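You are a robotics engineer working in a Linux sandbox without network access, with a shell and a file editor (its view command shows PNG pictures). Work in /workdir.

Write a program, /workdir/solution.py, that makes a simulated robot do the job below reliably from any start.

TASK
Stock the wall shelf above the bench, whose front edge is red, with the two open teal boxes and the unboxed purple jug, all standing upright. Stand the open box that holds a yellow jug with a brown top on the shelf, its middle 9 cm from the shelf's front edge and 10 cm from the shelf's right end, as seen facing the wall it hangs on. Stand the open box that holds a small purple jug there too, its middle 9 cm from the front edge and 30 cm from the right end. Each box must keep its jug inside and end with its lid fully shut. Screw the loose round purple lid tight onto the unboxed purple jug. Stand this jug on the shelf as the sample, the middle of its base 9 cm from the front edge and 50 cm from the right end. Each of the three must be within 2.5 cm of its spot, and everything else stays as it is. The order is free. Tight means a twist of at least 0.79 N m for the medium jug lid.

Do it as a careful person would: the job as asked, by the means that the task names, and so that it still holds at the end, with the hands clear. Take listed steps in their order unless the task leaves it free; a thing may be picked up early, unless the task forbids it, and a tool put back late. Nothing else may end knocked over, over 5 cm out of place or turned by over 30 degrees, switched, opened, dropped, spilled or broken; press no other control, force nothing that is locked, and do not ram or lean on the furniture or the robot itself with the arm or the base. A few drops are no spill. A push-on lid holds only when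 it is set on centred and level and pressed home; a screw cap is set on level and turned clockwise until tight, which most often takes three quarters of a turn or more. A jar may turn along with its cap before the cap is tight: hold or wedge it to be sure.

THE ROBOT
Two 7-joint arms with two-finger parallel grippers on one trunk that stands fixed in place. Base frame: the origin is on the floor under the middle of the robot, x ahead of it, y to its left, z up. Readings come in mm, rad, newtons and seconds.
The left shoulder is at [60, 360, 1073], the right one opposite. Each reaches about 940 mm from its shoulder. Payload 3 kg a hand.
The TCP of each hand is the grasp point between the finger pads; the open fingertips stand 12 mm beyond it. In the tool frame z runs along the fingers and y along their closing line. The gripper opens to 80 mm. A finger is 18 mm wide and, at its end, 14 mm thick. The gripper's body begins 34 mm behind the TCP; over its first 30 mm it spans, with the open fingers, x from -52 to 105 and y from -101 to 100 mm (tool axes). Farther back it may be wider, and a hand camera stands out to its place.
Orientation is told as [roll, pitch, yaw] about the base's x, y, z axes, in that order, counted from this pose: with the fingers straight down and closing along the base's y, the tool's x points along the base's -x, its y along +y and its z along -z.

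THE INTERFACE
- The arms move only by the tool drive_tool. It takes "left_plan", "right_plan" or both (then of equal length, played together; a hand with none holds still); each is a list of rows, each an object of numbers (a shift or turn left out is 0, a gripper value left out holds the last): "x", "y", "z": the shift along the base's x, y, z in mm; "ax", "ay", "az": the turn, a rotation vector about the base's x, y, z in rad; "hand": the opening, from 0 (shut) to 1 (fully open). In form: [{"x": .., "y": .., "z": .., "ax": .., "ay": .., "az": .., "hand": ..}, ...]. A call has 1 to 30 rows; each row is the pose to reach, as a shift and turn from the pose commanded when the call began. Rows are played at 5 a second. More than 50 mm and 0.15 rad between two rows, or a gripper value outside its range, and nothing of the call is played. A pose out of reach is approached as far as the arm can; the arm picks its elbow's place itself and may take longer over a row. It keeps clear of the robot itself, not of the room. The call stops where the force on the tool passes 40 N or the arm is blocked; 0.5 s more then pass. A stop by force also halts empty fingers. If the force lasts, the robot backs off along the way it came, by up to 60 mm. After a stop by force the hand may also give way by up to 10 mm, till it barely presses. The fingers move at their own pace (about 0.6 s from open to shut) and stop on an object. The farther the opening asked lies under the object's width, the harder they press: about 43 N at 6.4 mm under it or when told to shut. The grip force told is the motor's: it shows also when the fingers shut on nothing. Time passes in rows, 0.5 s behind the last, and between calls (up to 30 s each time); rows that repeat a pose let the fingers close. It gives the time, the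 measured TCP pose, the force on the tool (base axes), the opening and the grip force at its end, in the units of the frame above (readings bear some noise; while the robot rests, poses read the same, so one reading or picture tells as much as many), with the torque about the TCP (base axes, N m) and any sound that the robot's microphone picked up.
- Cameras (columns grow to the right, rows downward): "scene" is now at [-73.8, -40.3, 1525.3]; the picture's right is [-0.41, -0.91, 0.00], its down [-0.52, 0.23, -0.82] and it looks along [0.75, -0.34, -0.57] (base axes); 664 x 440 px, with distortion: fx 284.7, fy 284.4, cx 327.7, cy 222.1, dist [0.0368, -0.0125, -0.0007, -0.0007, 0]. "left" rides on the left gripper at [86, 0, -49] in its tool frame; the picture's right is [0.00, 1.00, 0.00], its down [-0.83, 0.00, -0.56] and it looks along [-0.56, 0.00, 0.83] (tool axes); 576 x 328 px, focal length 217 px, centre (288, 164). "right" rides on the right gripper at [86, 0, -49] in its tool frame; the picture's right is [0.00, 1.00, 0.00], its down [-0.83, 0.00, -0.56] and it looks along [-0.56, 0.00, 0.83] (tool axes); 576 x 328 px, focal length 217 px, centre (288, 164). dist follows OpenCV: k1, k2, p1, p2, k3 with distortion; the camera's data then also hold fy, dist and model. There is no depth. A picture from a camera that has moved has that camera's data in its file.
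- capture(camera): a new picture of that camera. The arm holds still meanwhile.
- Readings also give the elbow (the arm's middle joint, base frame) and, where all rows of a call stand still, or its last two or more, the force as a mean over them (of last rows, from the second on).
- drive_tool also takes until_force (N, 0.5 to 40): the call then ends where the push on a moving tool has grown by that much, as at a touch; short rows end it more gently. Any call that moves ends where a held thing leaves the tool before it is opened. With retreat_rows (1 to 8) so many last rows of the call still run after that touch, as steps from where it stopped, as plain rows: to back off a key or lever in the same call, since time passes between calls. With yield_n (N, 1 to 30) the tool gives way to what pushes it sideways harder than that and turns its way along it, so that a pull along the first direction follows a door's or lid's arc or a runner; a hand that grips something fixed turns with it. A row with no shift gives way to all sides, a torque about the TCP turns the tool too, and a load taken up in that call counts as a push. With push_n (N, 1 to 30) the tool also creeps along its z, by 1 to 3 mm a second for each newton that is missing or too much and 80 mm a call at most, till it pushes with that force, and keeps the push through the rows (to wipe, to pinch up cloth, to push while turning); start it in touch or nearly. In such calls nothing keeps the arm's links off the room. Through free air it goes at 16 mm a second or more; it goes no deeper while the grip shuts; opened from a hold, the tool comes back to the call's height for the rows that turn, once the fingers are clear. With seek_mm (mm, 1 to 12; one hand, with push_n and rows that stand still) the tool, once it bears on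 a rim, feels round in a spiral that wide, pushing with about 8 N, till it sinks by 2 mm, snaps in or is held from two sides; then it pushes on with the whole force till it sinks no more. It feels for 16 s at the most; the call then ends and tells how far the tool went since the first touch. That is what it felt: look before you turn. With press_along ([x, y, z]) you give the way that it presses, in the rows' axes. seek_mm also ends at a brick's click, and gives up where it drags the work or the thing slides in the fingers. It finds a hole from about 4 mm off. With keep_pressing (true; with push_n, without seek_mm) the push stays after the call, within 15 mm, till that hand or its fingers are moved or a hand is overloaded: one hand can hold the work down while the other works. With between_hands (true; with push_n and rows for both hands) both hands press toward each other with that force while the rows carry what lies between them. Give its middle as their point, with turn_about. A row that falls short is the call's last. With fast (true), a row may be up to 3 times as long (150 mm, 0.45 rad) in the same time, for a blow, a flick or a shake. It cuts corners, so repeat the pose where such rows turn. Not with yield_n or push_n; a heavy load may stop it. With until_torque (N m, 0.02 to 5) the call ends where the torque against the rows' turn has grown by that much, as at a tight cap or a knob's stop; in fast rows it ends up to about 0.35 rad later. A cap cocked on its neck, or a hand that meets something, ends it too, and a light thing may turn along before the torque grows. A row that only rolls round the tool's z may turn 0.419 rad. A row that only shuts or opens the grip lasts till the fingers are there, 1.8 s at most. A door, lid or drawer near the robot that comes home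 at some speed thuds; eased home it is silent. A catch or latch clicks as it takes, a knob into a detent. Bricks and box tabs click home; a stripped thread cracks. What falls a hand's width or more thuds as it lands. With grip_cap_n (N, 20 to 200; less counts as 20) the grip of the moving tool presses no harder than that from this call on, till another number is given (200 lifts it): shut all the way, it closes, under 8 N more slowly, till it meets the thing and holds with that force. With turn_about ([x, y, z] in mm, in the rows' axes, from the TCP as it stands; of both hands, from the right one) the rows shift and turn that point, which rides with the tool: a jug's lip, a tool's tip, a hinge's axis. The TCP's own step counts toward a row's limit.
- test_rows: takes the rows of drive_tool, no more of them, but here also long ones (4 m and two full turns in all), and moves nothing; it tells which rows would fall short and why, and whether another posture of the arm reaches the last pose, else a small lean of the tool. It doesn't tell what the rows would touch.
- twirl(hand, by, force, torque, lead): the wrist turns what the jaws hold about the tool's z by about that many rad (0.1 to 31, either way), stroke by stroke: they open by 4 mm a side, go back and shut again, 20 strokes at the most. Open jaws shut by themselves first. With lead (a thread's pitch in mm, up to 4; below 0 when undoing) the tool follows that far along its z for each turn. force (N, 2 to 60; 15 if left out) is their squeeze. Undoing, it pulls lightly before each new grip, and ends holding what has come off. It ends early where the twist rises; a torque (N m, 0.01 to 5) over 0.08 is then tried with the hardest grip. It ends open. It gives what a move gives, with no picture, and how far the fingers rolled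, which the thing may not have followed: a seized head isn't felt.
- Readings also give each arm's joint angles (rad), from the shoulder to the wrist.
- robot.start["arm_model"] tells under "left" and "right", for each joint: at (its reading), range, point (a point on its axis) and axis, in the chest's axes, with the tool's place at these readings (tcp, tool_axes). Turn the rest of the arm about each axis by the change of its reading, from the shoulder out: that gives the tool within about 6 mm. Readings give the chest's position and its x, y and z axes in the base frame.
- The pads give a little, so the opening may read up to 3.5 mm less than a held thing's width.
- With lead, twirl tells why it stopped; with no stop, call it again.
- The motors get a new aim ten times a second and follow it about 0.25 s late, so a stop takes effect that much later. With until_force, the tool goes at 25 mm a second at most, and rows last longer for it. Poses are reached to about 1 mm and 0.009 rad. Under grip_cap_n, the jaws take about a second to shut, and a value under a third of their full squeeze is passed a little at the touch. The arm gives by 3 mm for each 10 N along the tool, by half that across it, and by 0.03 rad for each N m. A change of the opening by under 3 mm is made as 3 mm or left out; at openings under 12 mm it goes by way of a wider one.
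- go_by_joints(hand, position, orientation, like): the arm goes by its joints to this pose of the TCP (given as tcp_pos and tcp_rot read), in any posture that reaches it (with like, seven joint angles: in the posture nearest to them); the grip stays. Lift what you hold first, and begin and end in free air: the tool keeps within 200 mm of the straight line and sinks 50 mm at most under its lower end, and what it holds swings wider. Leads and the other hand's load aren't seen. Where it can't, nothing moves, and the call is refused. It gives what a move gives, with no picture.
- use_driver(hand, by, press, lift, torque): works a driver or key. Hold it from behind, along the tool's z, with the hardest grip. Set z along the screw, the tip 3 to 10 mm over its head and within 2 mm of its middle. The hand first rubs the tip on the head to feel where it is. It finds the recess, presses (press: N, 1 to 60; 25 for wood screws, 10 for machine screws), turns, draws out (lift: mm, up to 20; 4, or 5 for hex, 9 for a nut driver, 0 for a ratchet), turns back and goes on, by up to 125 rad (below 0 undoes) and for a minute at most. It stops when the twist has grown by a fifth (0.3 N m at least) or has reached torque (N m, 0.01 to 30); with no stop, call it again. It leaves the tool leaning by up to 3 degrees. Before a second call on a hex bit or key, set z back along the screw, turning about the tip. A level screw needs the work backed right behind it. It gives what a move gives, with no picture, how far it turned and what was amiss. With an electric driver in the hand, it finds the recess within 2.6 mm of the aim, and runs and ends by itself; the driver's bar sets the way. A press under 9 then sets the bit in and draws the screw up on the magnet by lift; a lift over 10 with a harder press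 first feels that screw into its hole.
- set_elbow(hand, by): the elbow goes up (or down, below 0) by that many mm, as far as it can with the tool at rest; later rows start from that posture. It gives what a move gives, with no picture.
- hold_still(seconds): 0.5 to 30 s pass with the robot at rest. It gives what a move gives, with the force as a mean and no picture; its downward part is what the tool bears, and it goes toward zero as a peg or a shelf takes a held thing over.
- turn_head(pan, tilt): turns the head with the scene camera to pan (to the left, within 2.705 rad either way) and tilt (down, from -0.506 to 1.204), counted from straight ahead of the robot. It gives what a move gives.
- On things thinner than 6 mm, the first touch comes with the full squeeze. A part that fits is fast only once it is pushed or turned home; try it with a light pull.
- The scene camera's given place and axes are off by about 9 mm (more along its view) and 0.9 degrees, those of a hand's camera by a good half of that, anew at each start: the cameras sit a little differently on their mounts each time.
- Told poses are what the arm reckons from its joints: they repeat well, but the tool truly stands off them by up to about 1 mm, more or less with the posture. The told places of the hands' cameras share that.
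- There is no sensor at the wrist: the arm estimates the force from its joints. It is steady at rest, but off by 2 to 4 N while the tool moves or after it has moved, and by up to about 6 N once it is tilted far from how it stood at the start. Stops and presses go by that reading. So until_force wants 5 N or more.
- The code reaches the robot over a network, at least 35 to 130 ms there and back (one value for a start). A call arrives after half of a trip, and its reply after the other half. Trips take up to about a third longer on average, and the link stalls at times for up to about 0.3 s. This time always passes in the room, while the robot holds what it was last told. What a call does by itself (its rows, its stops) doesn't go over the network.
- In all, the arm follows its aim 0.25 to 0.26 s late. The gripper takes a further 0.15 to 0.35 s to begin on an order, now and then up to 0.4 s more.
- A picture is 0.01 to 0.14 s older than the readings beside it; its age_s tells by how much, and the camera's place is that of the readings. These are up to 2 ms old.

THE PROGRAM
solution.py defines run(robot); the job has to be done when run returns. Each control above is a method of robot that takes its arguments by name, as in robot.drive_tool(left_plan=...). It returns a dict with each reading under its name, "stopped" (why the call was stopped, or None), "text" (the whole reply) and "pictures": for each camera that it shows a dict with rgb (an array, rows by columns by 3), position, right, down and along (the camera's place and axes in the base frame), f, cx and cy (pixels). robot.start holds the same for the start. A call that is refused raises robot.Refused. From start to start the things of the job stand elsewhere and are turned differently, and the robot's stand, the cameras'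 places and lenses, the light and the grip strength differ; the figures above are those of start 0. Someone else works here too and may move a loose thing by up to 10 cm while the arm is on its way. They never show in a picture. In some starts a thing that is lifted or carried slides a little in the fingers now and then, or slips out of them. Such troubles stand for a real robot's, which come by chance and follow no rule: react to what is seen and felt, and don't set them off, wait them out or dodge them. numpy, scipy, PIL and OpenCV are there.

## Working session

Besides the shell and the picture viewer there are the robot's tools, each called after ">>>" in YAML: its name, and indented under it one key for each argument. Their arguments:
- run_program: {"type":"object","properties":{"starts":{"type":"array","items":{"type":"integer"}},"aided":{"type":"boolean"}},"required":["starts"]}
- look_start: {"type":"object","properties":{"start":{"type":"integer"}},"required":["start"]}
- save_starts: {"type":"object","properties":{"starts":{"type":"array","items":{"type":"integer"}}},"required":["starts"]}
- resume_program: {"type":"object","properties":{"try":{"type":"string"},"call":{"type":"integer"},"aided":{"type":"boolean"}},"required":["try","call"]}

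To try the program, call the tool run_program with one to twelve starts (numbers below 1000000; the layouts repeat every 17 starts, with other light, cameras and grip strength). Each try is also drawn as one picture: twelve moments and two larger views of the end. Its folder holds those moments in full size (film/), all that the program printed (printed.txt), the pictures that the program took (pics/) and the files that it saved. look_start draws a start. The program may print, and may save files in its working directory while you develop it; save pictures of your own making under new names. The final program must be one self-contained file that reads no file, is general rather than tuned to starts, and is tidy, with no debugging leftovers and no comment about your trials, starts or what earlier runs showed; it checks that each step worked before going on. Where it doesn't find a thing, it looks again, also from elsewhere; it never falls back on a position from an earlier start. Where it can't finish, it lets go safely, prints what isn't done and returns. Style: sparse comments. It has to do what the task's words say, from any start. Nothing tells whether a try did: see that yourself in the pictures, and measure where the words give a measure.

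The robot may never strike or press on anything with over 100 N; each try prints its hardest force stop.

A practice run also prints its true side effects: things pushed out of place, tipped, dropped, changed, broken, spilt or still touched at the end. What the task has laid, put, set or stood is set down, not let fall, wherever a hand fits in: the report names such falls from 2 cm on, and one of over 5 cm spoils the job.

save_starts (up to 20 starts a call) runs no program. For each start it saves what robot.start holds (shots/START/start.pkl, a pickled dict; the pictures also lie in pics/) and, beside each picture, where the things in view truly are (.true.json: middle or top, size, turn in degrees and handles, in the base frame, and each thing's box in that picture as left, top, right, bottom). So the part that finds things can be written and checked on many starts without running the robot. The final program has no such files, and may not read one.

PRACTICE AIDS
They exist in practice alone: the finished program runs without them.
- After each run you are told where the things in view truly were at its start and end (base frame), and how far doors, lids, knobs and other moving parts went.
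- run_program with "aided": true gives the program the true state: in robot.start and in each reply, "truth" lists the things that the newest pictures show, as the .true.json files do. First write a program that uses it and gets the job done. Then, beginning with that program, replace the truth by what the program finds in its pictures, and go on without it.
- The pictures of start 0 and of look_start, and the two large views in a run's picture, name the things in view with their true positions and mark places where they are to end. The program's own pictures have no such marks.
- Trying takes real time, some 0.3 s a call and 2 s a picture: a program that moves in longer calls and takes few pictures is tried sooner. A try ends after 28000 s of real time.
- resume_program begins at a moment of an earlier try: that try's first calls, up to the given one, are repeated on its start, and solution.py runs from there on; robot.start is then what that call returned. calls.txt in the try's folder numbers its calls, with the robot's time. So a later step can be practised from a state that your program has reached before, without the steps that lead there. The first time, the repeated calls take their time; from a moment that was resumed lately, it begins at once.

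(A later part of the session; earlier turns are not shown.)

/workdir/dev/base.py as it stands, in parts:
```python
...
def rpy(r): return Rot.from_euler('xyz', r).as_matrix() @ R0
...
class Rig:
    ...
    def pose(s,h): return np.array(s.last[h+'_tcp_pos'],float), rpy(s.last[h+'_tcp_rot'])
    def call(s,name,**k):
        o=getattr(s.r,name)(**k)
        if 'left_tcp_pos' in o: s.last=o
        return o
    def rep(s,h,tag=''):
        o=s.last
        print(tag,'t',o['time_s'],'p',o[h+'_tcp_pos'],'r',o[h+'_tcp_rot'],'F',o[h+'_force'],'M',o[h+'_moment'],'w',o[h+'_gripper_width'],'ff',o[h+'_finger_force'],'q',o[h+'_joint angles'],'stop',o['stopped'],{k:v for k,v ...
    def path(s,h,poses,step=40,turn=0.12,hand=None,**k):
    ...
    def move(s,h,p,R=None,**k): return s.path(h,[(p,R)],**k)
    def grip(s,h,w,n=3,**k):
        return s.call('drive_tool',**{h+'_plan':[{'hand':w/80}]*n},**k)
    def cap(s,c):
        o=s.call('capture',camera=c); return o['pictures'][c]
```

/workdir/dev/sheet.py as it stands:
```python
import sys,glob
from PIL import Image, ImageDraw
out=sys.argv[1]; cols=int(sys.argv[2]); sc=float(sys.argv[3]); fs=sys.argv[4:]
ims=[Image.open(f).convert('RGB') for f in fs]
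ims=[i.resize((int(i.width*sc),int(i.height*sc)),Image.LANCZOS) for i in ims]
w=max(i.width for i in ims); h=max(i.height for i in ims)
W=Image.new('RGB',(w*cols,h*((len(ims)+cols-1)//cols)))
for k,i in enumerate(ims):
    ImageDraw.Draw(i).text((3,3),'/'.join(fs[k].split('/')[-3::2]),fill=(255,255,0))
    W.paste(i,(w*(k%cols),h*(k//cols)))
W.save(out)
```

View /workdir/pics/a.png

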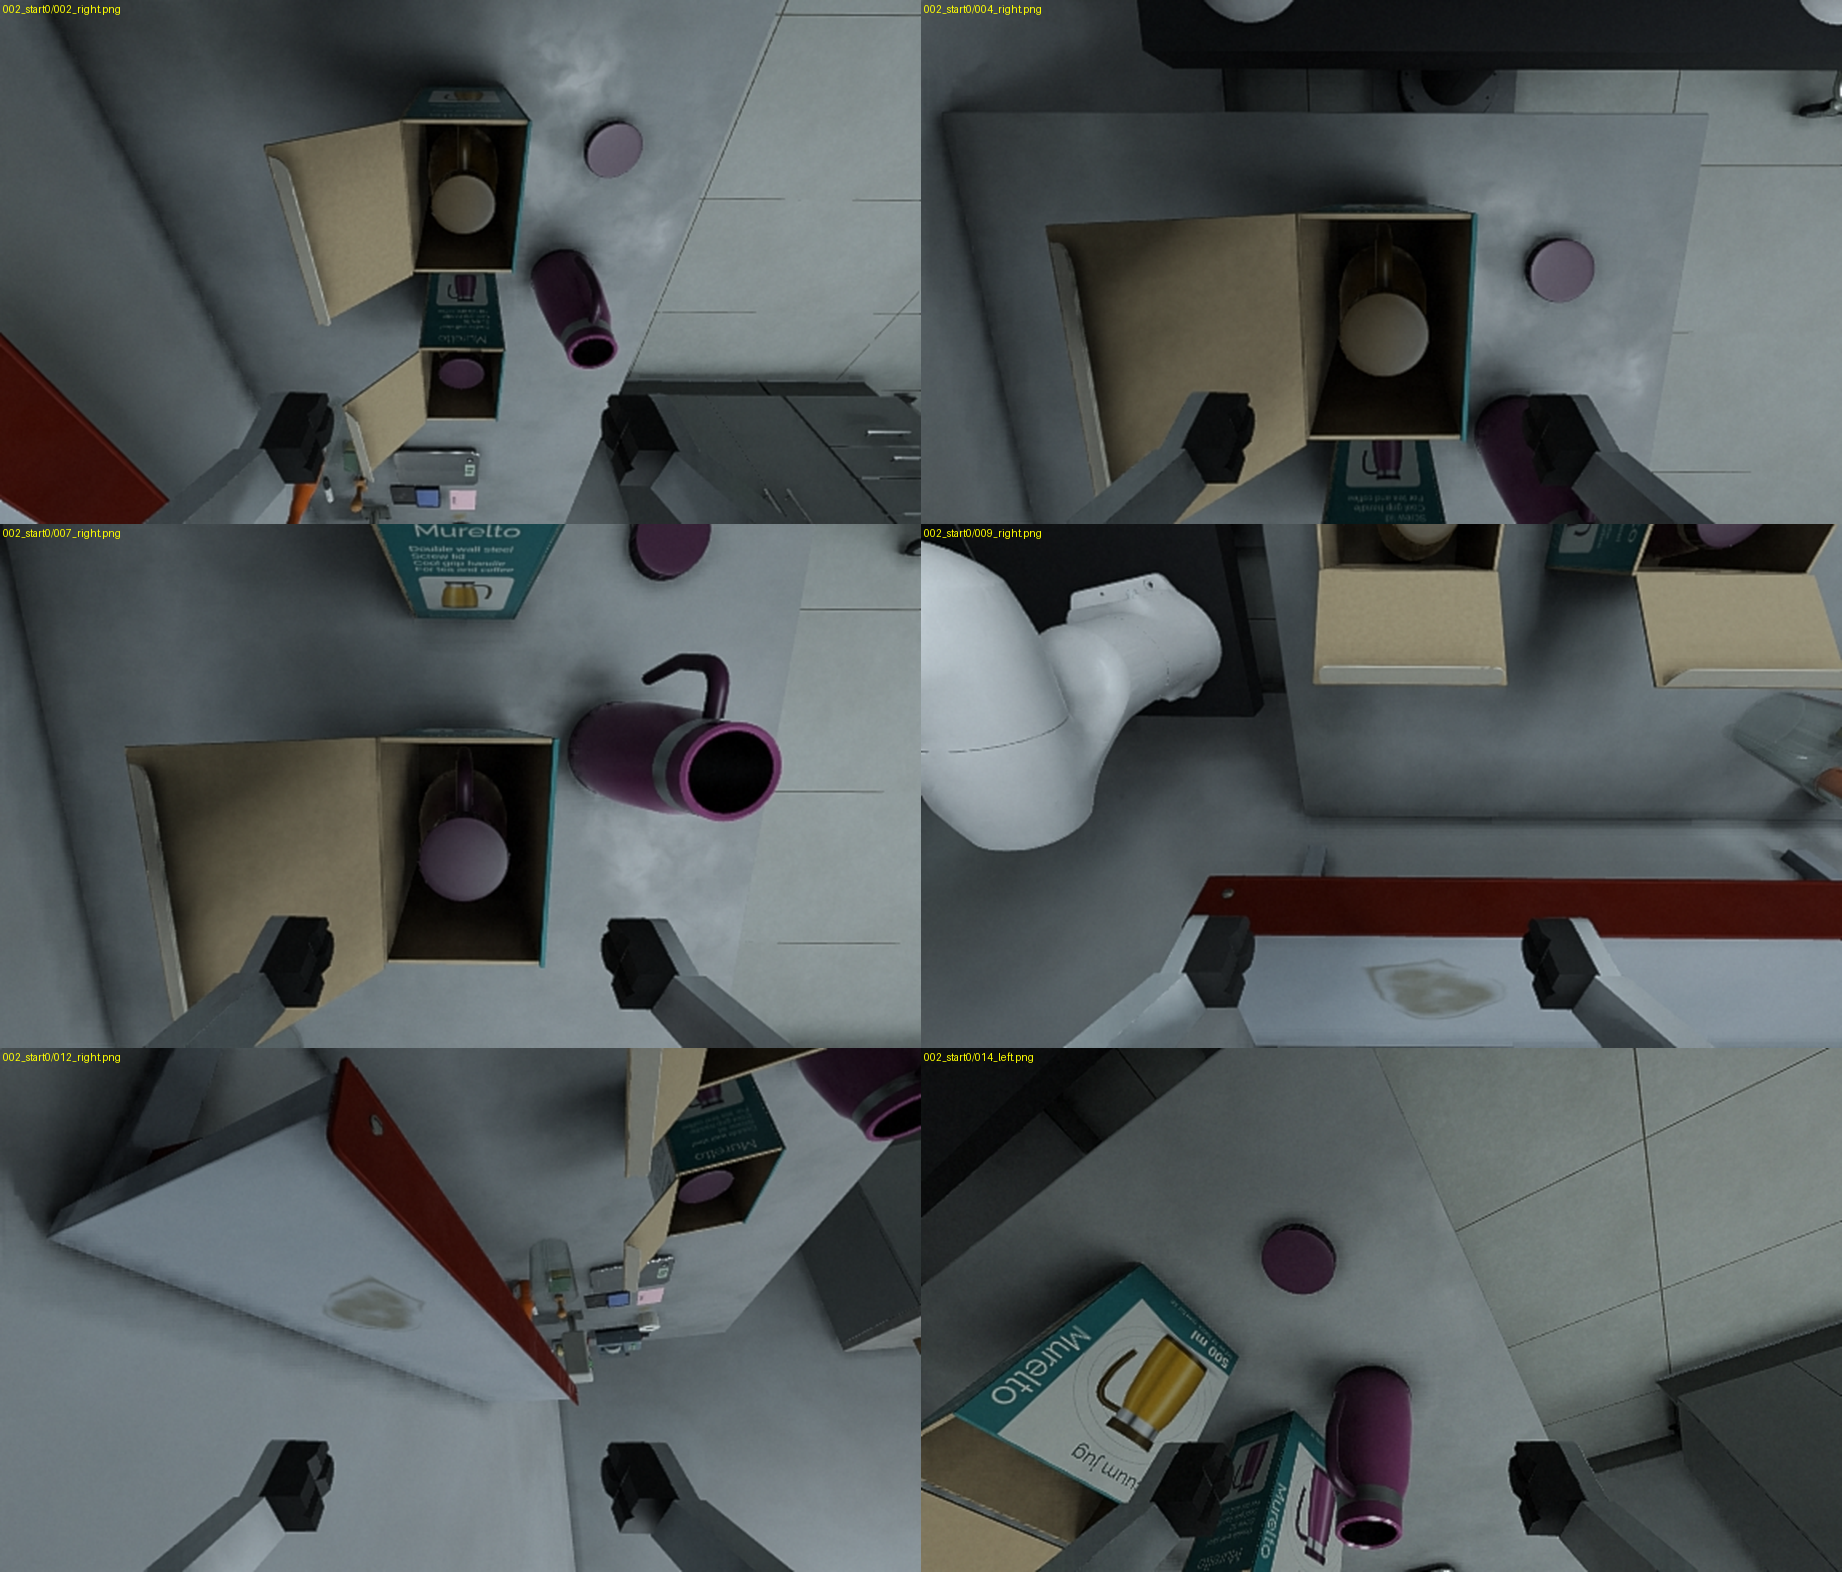

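View /workdir/pics/b.png

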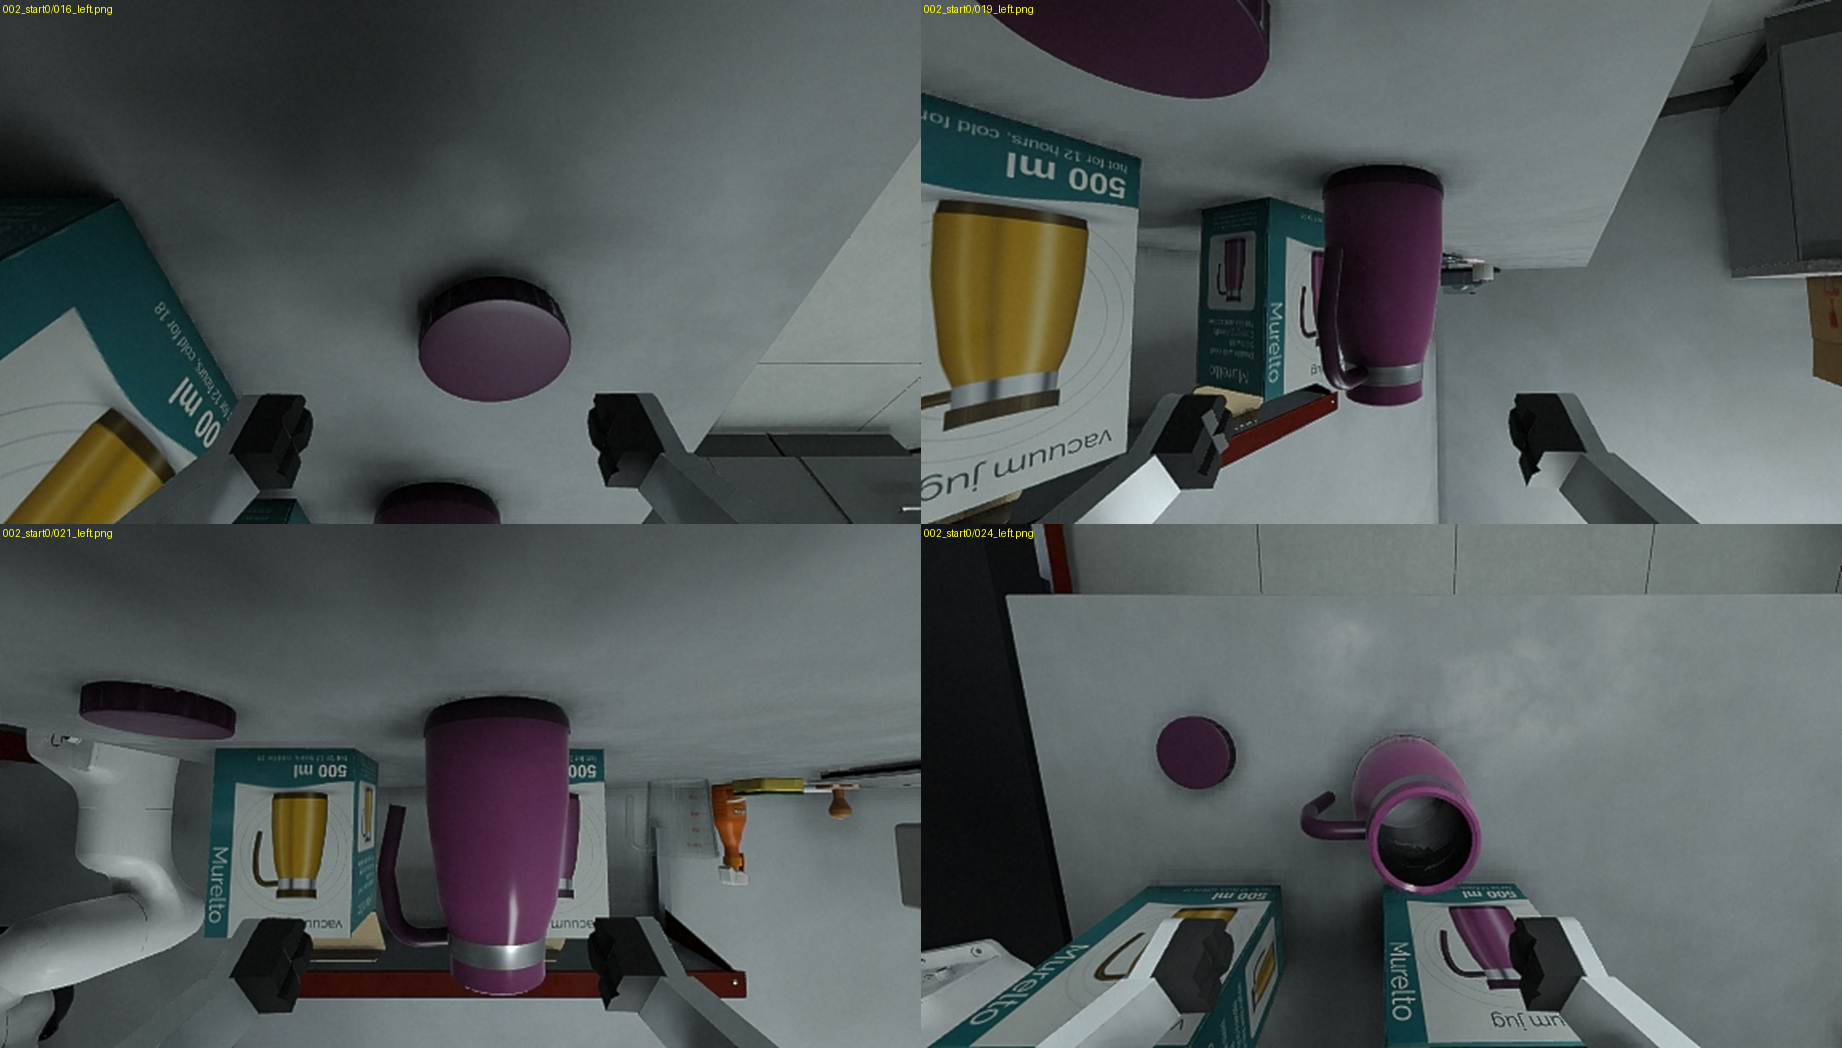

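View /workdir/runs/002_start0/film.png

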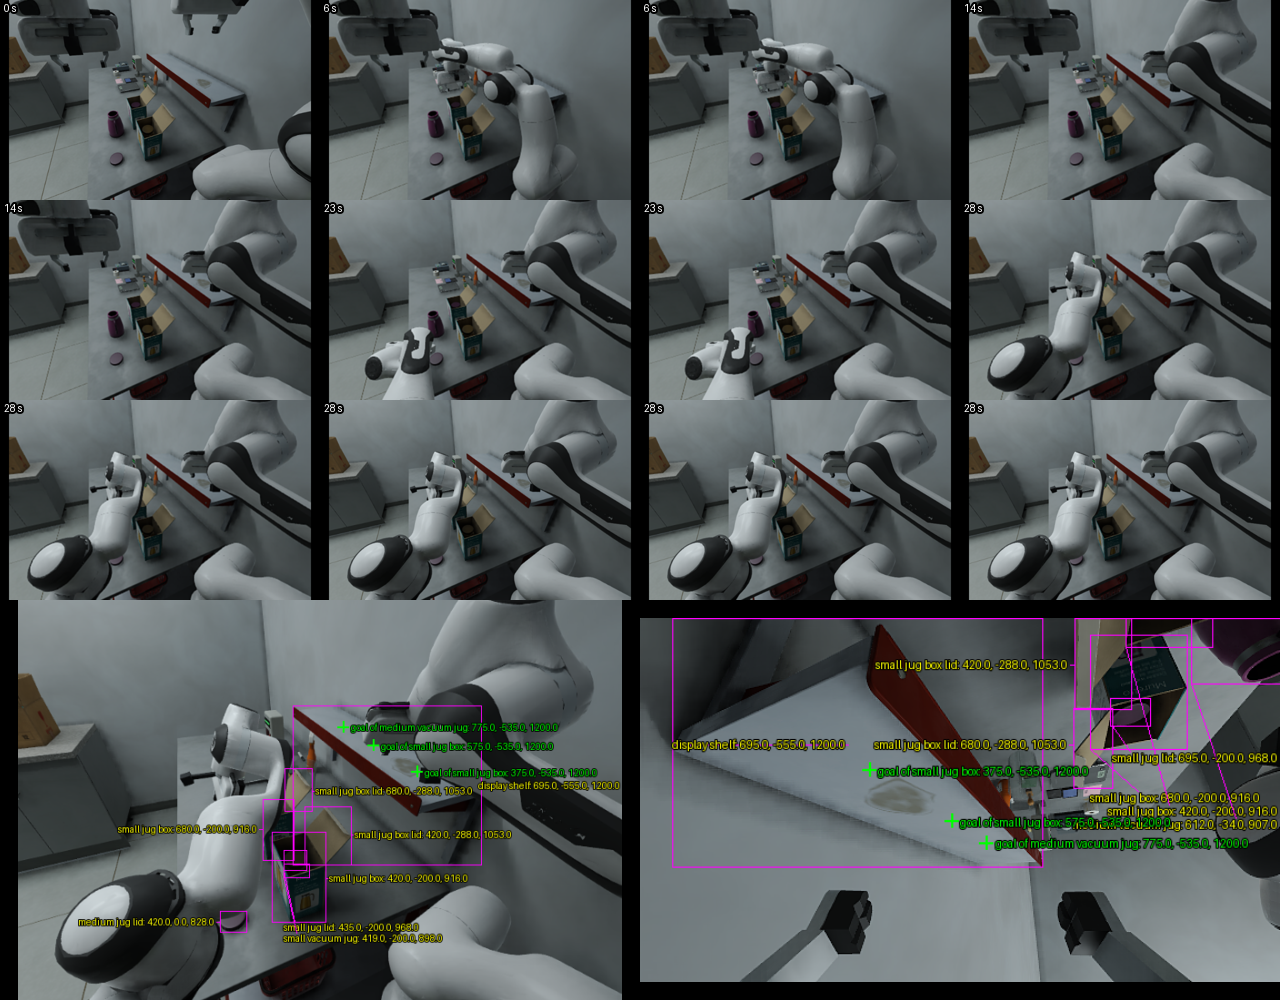

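```bash
cd /workdir; cat > dev/cam.py <<'E'
import json,numpy as np,cv2
from PIL import Image
def load(path):
    d=json.load(open(path.replace('.png','.json')))
    d={k:(np.array(v,float) if isinstance(v,list) else v) for k,v in d.items()}
    d['rgb']=np.array(Image.open(path).convert('RGB'))
    return d
def ray(c,u,v):
    x=(u-c['cx'])/c['f']; y=(v-c['cy'])/c.get('fy',c['f'])
    if 'dist' in c:
        x,y=cv2.undistortPoints(np.array([[[x,y]]],float),np.eye(3),c['dist'])[0,0]
    return c['right']*x+c['down']*y+c['along']
def hit(c,u,v,ax,val):
    r=ray(c,u,v); return c['position']+r*(val-c['position'][ax])/r[ax]
def tri(obs):
    A=np.zeros((3,3)); b=np.zeros(3)
    for c,u,v in obs:
        r=ray(c,u,v); r/=np.linalg.norm(r); P=np.eye(3)-np.outer(r,r); A+=P; b+=P@c['position']
    return np.linalg.solve(A,b)
E
python3 - <<'E'
import sys; sys.path.insert(0,'dev')
from cam import *
np.set_printoptions(precision=1,suppress=True)
P='runs/002_start0/pics/'
c=load(P+'021_left.png'); print(c['position'])
f=lambda x,y,ox=0,oy=524:((x-ox)/1.6,(y-oy)/1.6)
print('jug profile in plane y=-34')
for n,x,y in [('baseL',425,715),('baseR',569,715),('midL',426,800),('midR',568,800),('shL',436,890),('shR',558,890),('neckL',448,945),('neckR',546,945),('neckL2',449,962),('neckR2',545,962),('topL',450,978),('topR',545,978),('handle tipL',388,805),('tipR',406,807),('hL',379,870),('hR',397,870),('hL2',385,925),('hR2',403,920),('htop',430,947),('hbot',430,929)]:
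    print(n,hit(c,*f(x,y),1,-34))
print('cap')
c=load(P+'016_left.png')
for x,y in [(418,343),(571,343),(495,299),(495,402)]: print(hit(c,*f(x,y,0,0),2,836))
print('mouth')
c=load(P+'024_left.png')
for x,y in [(1368,840),(1481,840),(1377,840),(1472,840)]: print(hit(c,*f(x,y,921,524),2,995))
print('shelf')
c1=load(P+'009_right.png'); c2=load(P+'012_right.png'); c3=load(P+'000_right.png')
print(hit(c1,*f(1400,936,921,524),1,-445),hit(c1,*f(1400,877,921,524),1,-445),hit(c1,*f(1209,877,921,524),1,-445))
print(tri([(c1,*f(1209,877,921,524)),(c2,*f(346,1057,0,1048))]))
print(hit(c2,*f(329,1147,0,1048),1,-445),hit(c2,*f(346,1057,0,1048),1,-445),hit(c2,*f(50,1238,0,1048),2,1200),hit(c2,*f(327,1120,0,1048),2,1200))
print('bench')
c=load(P+'004_right.png')
for x,y in [(945,114),(1707,114),(1655,440)]: print(hit(c,*f(x,y,921,0),2,820))
E
python3 - <<'E'
from PIL import Image
P='/workdir/runs/002_start0/pics/'
a=Image.open(P+'012_right.png').crop((150,0,450,150)).resize((1200,600),Image.LANCZOS)
b=Image.open(P+'009_right.png').crop((230,0,400,110)).resize((850,550),Image.LANCZOS)
W=Image.new('RGB',(1200,1150)); W.paste(a,(0,0)); W.paste(b,(0,600)); W.save('/workdir/pics/a.png')
E
```

```text
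[599.8 211.3 892.4]
jug profile in plane y=-34
baseL [574.  -34.  822.2]
baseR [677.6 -34.  821.7]
midL [575.5 -34.  883.3]
midR [675.8 -34.  882.8]
shL [583.3 -34.  945.5]
shR [667.7 -34.  945.1]
neckL [591.9 -34.  982.4]
neckR [658.9 -34.  982. ]
neckL2 [592.6 -34.  993.6]
neckR2 [658.  -34.  993.3]
topL [ 593.4  -34.  1004.1]
topR [ 657.9  -34.  1003.8]
handle tipL [548.8 -34.  887. ]
tipR [561.5 -34.  888.3]
hL [543.5 -34.  932.1]
hR [556. -34. 932.]
hL2 [548.5 -34.  969.3]
hR2 [560.8 -34.  965.9]
htop [579.6 -34.  983.7]
hbot [579.4 -34.  971.8]
cap
[415.3 -40.2 836. ]
[415.1  30.5 836. ]
[388.7  -6.2 836. ]
[460.6  -2.  836. ]
mouth
[593.  -37.8 995. ]
[655.9 -37.9 995. ]
[598.  -37.8 995. ]
[650.8 -37.9 995. ]
shelf
[ 412.7 -445.  1219.7] [ 414.6 -445.  1171.5] [ 271.7 -445.  1172.3]
[ 275.3 -438.3 1177.2]
[ 280.9 -445.  1215.1] [ 281.1 -445.  1163.5] [ 277.1 -665.1 1200. ] [ 280.5 -448.3 1200. ]
bench
[ 258.  -652.6  820. ]
[261.1 144.9 820. ]
[651.1 148.8 820. ]
```

View /workdir/pics/a.png

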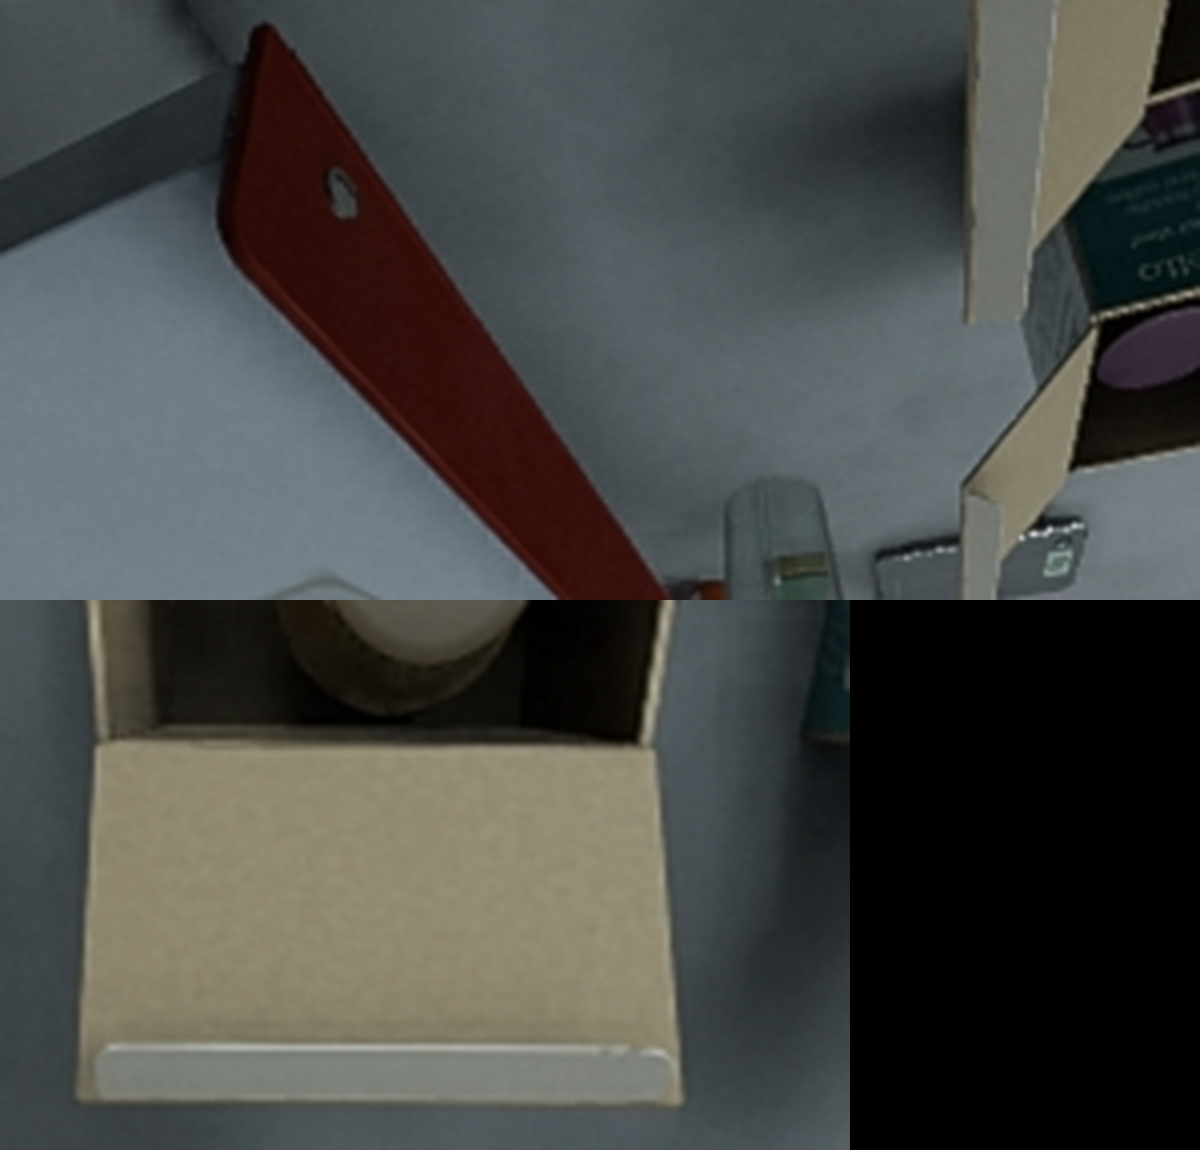

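```bash
cd /workdir; cat >> dev/base.py <<'E'
    def tr(s,name,near=None):
        L=[t for t in s.last.get('truth',[]) if t['name']==name]
        if near is not None and L: L=[min(L,key=lambda t:np.linalg.norm(np.array(t['centre'])-near))]
        return L[0] if L else None
    def snd(s):
        return [l for l in s.last['text'].split('\n') if not l.startswith(('left','right','chest','head','time'))]
E
cat > dev/e2.py <<'E'
def run(robot):
    g=Rig(robot)
    g.move('left',[330,300,1350]); 
    g.move('right',[330,-170,1280],rpy([0,0,1.2])); g.rep('right'); g.cap('scene')
    g.move('right',[300,-150,1330],rpy([0,-0.0,2.9])); g.rep('right'); g.cap('scene')
    R=rpy([0,0,1.57])
    g.move('right',[420,-250,1200],rpy([0,0,0]))
    R=rpy([0,0,-1.57])
    g.move('right',[420,-330,1150],R,hand=0); g.rep('right'); g.cap('scene')
    H=np.array([420,-252.5,1013])
    def at(a,r=95,off=11):
        a=np.radians(a); d=np.array([0,np.cos(a),np.sin(a)]); n=np.array([0,-np.sin(a),np.cos(a)])
        return H+r*d+off*n+[0,0,6]
    lid=lambda:(g.tr('small jug box lid',H)['now'],g.tr('small jug box',H)['centre'],g.snd())
    def reset():
        p,_=g.pose('right'); g.path('right',[(p+[0,-30,10],R),([420,p[1]-30,1150],R)]); g.call('hold_still',seconds=2); print('released',lid())
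    for end in (80,40,15,6,0):
        g.path('right',[([420,-345,1150],R),([420,-345,1075],R)])
        g.path('right',[(at(a),R) for a in np.linspace(125,end+4,14)],step=15); g.rep('right'); print(end,lid())
        if end==0:
            p,_=g.pose('right')
            for i in range(8):
                g.call('drive_tool',right_plan=[{'z':-1.5}]*2); g.rep('right'); print(lid())
                if abs(g.last['right_force'][2])>15: break
        g.cap('scene')
        reset()
    g.cap('right'); g.cap('scene')
    g.move('right',[680,-149,1130],rpy([0,-0.2,0]),hand=30/80)
    g.move('right',[690,-149,1030]); g.rep('right'); g.cap('right')
    g.move('right',[690,-149,993],until_force=8); g.rep('right'); g.cap('right')
    g.grip('right',0); g.rep('right')
    g.move('right',g.pose('right')[0]+[0,0,60],step=10); g.call('hold_still',seconds=1); g.rep('right'); g.cap('scene'); g.cap('right'); print(g.last['truth'])
    g.call('hold_still',seconds=10); g.rep('right'); print(g.tr('small jug box',[680,-200,1000]))
    g.move('right',g.pose('right')[0]+[0,0,-70],until_force=8); g.rep('right'); print(g.tr('small jug box',[680,-200,1000]))
    g.grip('right',30); g.move('right',g.pose('right')[0]+[0,0,100])
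E
cat dev/base.py dev/e2.py > solution.py
```

```text
(no output)
```

>>> run_program:
  starts: [0]
  aided: true

```text
start 0: the program ran to its end; ended at 102 s after 57 calls; force stops 0; side effects: none; picture: runs/003_start0/film.png
truly, at the start (base frame, mm): small jug box middle [680.0, -200.0, 916.0], turned 180.0 degrees; display shelf top [695.0, -555.0, 1200.0], turned 90.0 degrees; small jug box lid middle [680.0, -288.0, 1053.0], turned to 133.7 degrees (shut 0.0, open 170.0); small jug box middle [420.0, -200.0, 916.0], turned 180.0 degrees; small jug box lid middle [420.0, -288.0, 1053.0], turned to 133.7 degrees (shut 0.0, open 170.0); medium vacuum jug middle [612.0, -34.0, 907.0], turned -180.0 degrees
truly, at the end (base frame, mm): small jug box middle [680.0, -200.0, 916.0], turned 180.0 degrees; display shelf top [695.0, -555.0, 1200.0], turned 90.0 degrees; small jug box lid middle [679.0, -287.0, 1054.0], turned to 132.1 degrees (shut 0.0, open 170.0); small jug box middle [420.0, -200.0, 916.0], turned 180.0 degrees; small jug box lid middle [420.0, -199.0, 1011.0], turned to 0.2 degrees (shut 0.0, open 170.0); medium vacuum jug middle [612.0, -34.0, 907.0], turned -180.0 degrees; small jug lid middle [695.0, -200.0, 968.0], turned 180.0 degrees; small vacuum jug middle [679.0, -200.0, 898.0], turned 180.0 degrees; small jug lid middle [435.0, -200.0, 968.0], turned 180.0 degrees; small vacuum jug middle [419.0, -200.0, 898.0], turned 180.0 degrees; medium jug lid middle [420.0, 0.0, 828.0], turned 90.0 degrees
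truly, parts that move: small jug box lid turns from 0 (shut) to 170 (open) degrees: 133.7 at the start, 133.7 to 133.7 on the way, 133.7 at the end; small jug box lid turns from 0 (shut) to 170 (open) degrees: 133.7 at the start, 0.2 to 133.7 on the way, 0.2 at the end; small jug box lid turns from 0 (shut) to 170 (open) degrees: 133.2 at the start, 132.1 to 133.2 on the way, 132.1 at the end; small jug box lid turns from 0 (shut) to 170 (open) degrees: 133.1 at the start, 133.1 to 133.1 on the way, 133.1 at the end; small jug box lid turns from 0 (shut) to 170 (open) degrees: 133 at the start, 132.5 to 133 on the way, 132.5 at the end; small jug box lid turns from 0 (shut) to 170 (open) degrees: 133 at the start, 133 to 133 on the way, 133 at the end
tre': [680.0, -200.0, 976.0], 'size': [147.0, 105.0, 193.0], 'yaw': 180.0, 'tilt': 1, 'foot_top_z': [879.0, 1074.0]}, {'name': 'display shelf', 'top': [695.0, -555.0, 1200.0], 'size': [200.0, 820.0], 'yaw': 90.0}, {'name': 'small jug box lid', 'centre': [679.0, -289.0, 1112.0], 'handles': [[606.0, -307.0, 1129.0]], 'moves': 'turns', 'axis': [1.0, -0.01, 0.0], 'pivot': [679.0, -254.0, 1072.0], 'now': 133.0, 'shut_open': [0.0, 170.0]}, {'name': 'small jug box', 'centre': [420.0, -200.0, 916.0], 'size': [147.0, 105.0, 193.0], 'yaw': 180.0, 'tilt': 0, 'foot_top_z': [820.0, 1013.0]}, {'name': 'small jug box lid', 'centre': [420.0, -199.0, 1011.0], 'handles': [[346.0, -173.0, 1012.0]], 'moves': 'turns', 'axis': [1.0, 0.0, 0.0], 'pivot': [420.0, -252.0, 1013.0], 'now': 0.2, 'shut_open': [0.0, 170.0]}, {'name': 'medium vacuum jug', 'centre': [612.0, -34.0, 907.0], 'size': [134.0, 102.0, 175.0], 'yaw': -180.0, 'tilt': 0, 'foot_top_z': [820.0, 995.0]}, {'name': 'small jug lid', 'centre': [695.0, -200.0, 1028.0], 'size': [64.0, 64.0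, 16.0], 'yaw': 180.0, 'tilt': 1, 'foot_top_z': [1019.0, 1037.0]}, {'name': 'small vacuum jug', 'centre': [679.0, -199.0, 958.0], 'size': [123.0, 90.0, 150.0], 'yaw': 180.0, 'tilt': 1, 'foot_top_z': [882.0, 1033.0]}, {'name': 'small jug lid', 'centre': [435.0, -200.0, 968.0], 'size': [64.0, 64.0, 16.0], 'yaw': 180.0, 'tilt': 0, 'foot_top_z': [960.0, 976.0]}, {'name': 'small vacuum jug', 'centre': [419.0, -200.0, 898.0], 'size': [123.0, 90.0, 150.0], 'yaw': 180.0, 'tilt': 0, 'foot_top_z': [823.0, 973.0]}, {'name': 'medium jug lid', 'centre': [420.0, 0.0, 828.0], 'size': [72.0, 72.0, 16.0], 'yaw': 90.0, 'tilt': 0, 'foot_top_z': [820.0, 836.0]}]
 t 95.8 p [689.9, -149.2, 1052.8] r [0.007, -0.199, -0.007] F [4.3, -1.4, -2.6] M [0.33, 0.32, -0.02] w 2.8 ff 43.2 q [-0.042, 0.291, 0.412, 1.81, -0.23, 0.885, 0.482] stop None {}
{'name': 'small jug box', 'centre': [680.0, -200.0, 976.0], 'size': [147.0, 105.0, 193.0], 'yaw': 180.0, 'tilt': 1, 'foot_top_z': [879.0, 1074.0]}
 t 99.3 p [690.3, -149.0, 992.8] r [-0.002, -0.199, -0.005] F [3.8, 1.0, 0.1] M [-0.07, 0.37, -0.01] w 2.8 ff 42.9 q [-0.054, 0.37, 0.422, 1.868, -0.312, 0.77, 0.541] stop stopped in row 2 (right hand): the force on the tool changed by as much as was asked; the commanded pose now lies on the row's line, as far along as the tool got {}
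{'name': 'small jug box', 'centre': [680.0, -200.0, 917.0], 'size': [147.0, 105.0, 193.0], 'yaw': 180.0, 'tilt': 0, 'foot_top_z': [820.0, 1013.0]}
```

```bash
cd /workdir; grep -v "^\[{\|^{" runs/003_start0/printed.txt | cut -c1-260; python3 dev/sheet.py pics/a.png 3 1 runs/003_start0/pics/0[0-9][1-9]_*.png runs/003_start0/pics/0[1-9]0_*.png
```

```text
 t 4.7 p [329.7, -169.2, 1280.0] r [0.0, -0.001, 1.201] F [2.0, -0.3, 0.4] M [-0.12, 0.09, -0.01] w 80.0 ff 0.0 q [0.48, -0.681, 0.086, 2.159, 0.056, 1.658, -0.649] stop None {}
 t 8.3 p [300.2, -150.7, 1329.9] r [0.002, -0.004, 2.901] F [2.9, -3.1, -1.6] M [0.12, 0.24, 0.01] w 80.0 ff 0.0 q [0.949, -0.661, -0.136, 2.005, -0.084, 1.796, -2.077] stop None {}
 t 17.4 p [419.8, -329.8, 1149.8] r [0.002, 0.0, -1.567] F [2.4, 0.7, 0.5] M [-0.28, 0.22, 0.01] w 0.0 ff 32.6 q [-0.276, -0.661, 0.288, 2.459, 0.182, 1.325, 1.478] stop None {}
 t 22.4 p [421.1, -253.9, 1114.8] r [0.004, -0.001, -1.572] F [1.9, -2.1, -0.4] M [0.12, 0.05, -0.05] w 0.0 ff 32.9 q [-0.206, -0.625, 0.422, 2.501, 0.255, 1.23, 1.63] stop None {}
80 (85.5, [420.0, -200.0, 916.0], [])
released (85.5, [420.0, -200.0, 916.0], [])
 t 31.1 p [420.7, -191.6, 1092.5] r [0.003, -0.004, -1.571] F [2.8, 0.1, 0.9] M [-0.15, 0.12, -0.01] w 0.0 ff 32.7 q [-0.157, -0.557, 0.532, 2.487, 0.293, 1.162, 1.759] stop None {}
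40 (44.3, [420.0, -200.0, 916.0], [])
released (55.9, [420.0, -200.0, 916.0], [])
 t 40.5 p [420.2, -166.2, 1060.6] r [-0.002, 0.0, -1.571] F [1.2, -0.1, 0.8] M [-0.11, 0.02, -0.01] w 0.0 ff 32.4 q [-0.131, -0.49, 0.583, 2.513, 0.302, 1.068, 1.819] stop None {}
15 (20.5, [420.0, -200.0, 916.0], [])
released (56.2, [420.0, -200.0, 916.0], [])
 t 49.8 p [419.9, -160.7, 1046.4] r [0.0, 0.003, -1.571] F [1.8, -1.7, -0.4] M [0.18, 0.16, 0.01] w 0.0 ff 32.3 q [-0.11, -0.463, 0.586, 2.534, 0.298, 1.021, 1.838] stop None {}
6 (12.2, [420.0, -200.0, 916.0], [])
released (55.9, [420.0, -200.0, 916.0], [])
 t 61.9 p [420.7, -158.0, 1037.3] r [0.0, 0.0, -1.569] F [1.6, -1.1, 0.1] M [-0.05, 0.11, 0.02] w 0.0 ff 32.9 q [-0.098, -0.438, 0.586, 2.541, 0.284, 0.991, 1.854] stop None {}
0 (6.6, [420.0, -200.0, 916.0], [])
 t 62.8 p [420.6, -157.7, 1036.1] r [0.0, 0.0, -1.569] F [2.3, -1.1, 1.1] M [-0.04, 0.23, 0.03] w 0.0 ff 32.6 q [-0.098, -0.436, 0.586, 2.543, 0.284, 0.988, 1.854] stop None {}
(6.2, [420.0, -200.0, 916.0], [])
 t 63.8 p [420.6, -157.7, 1034.3] r [0.0, 0.0, -1.569] F [2.5, -0.1, 0.4] M [0.04, 0.25, 0.03] w 0.0 ff 32.7 q [-0.098, -0.435, 0.588, 2.546, 0.284, 0.983, 1.855] stop None {}
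(5.2, [420.0, -200.0, 916.0], [])
 t 64.7 p [420.5, -157.7, 1032.5] r [0.0, 0.0, -1.569] F [2.6, -0.3, 0.4] M [0.04, 0.22, 0.08] w 0.0 ff 32.4 q [-0.098, -0.431, 0.59, 2.548, 0.284, 0.977, 1.855] stop None {}
(4.3, [420.0, -200.0, 916.0], [])
 t 65.7 p [420.7, -157.6, 1031.4] r [0.0, 0.0, -1.569] F [2.5, -0.5, 0.6] M [-0.02, 0.21, 0.06] w 0.0 ff 32.4 q [-0.098, -0.429, 0.592, 2.55, 0.284, 0.974, 1.857] stop None {}
(3.6, [420.0, -200.0, 916.0], [])
 t 66.7 p [420.6, -157.4, 1029.4] r [0.0, 0.0, -1.569] F [2.2, -0.2, 0.6] M [-0.07, 0.1, 0.06] w 0.0 ff 32.9 q [-0.098, -0.426, 0.593, 2.553, 0.284, 0.969, 1.857] stop None {}
(2.5, [420.0, -200.0, 916.0], [])
 t 67.6 p [420.2, -158.0, 1028.1] r [0.0, 0.0, -1.569] F [1.4, -1.5, 0.5] M [0.02, 0.15, 0.08] w 0.0 ff 32.9 q [-0.098, -0.424, 0.593, 2.555, 0.284, 0.965, 1.857] stop None {}
(1.8, [420.0, -200.0, 916.0], [])
 t 68.6 p [420.3, -157.8, 1026.1] r [0.0, 0.0, -1.569] F [2.3, -0.7, 0.7] M [0.0, 0.16, -0.02] w 0.0 ff 32.5 q [-0.098, -0.421, 0.595, 2.559, 0.284, 0.958, 1.857] stop None {}
(0.6, [420.0, -200.0, 916.0], [])
 t 69.5 p [420.5, -157.8, 1025.5] r [0.0, 0.0, -1.569] F [2.5, -1.2, 1.2] M [-0.04, 0.15, -0.04] w 0.0 ff 32.5 q [-0.098, -0.421, 0.595, 2.56, 0.284, 0.956, 1.857] stop None {}
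(0.2, [420.0, -200.0, 916.0], [])
released (0.2, [420.0, -200.0, 916.0], [])
 t 78.1 p [690.0, -148.9, 1029.7] r [0.003, -0.197, -0.005] F [2.7, -2.5, 2.1] M [0.14, 0.27, -0.09] w 30.0 ff 0.0 q [-0.044, 0.321, 0.414, 1.833, -0.257, 0.84, 0.499] stop None {}
 t 80.2 p [690.1, -149.0, 992.9] r [0.003, -0.197, -0.005] F [2.4, -1.1, 1.3] M [0.07, 0.23, -0.01] w 30.0 ff 0.0 q [-0.031, 0.365, 0.396, 1.868, -0.288, 0.766, 0.525] stop None {}
 t 81.8 p [690.0, -148.8, 992.7] r [0.003, -0.197, -0.004] F [2.6, 0.2, 1.3] M [0.04, 0.15, 0.09] w 2.8 ff 42.9 q [-0.031, 0.365, 0.396, 1.869, -0.29, 0.764, 0.524] stop None {}
 t 85.2 p [689.9, -149.2, 1052.8] r [0.007, -0.199, -0.007] F [4.4, -1.3, -2.8] M [0.35, 0.33, -0.02] w 2.8 ff 42.6 q [-0.04, 0.291, 0.412, 1.81, -0.23, 0.885, 0.482] stop None {}
 t 95.8 p [689.9, -149.2, 1052.8] r [0.007, -0.199, -0.007] F [4.3, -1.4, -2.6] M [0.33, 0.32, -0.02] w 2.8 ff 43.2 q [-0.042, 0.291, 0.412, 1.81, -0.23, 0.885, 0.482] stop None {}
 t 99.3 p [690.3, -149.0, 992.8] r [-0.002, -0.199, -0.005] F [3.8, 1.0, 0.1] M [-0.07, 0.37, -0.01] w 2.8 ff 42.9 q [-0.054, 0.37, 0.422, 1.868, -0.312, 0.77, 0.541] stop stopped in row 2 (right hand): the force on the tool changed by as much as was asked; th
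```

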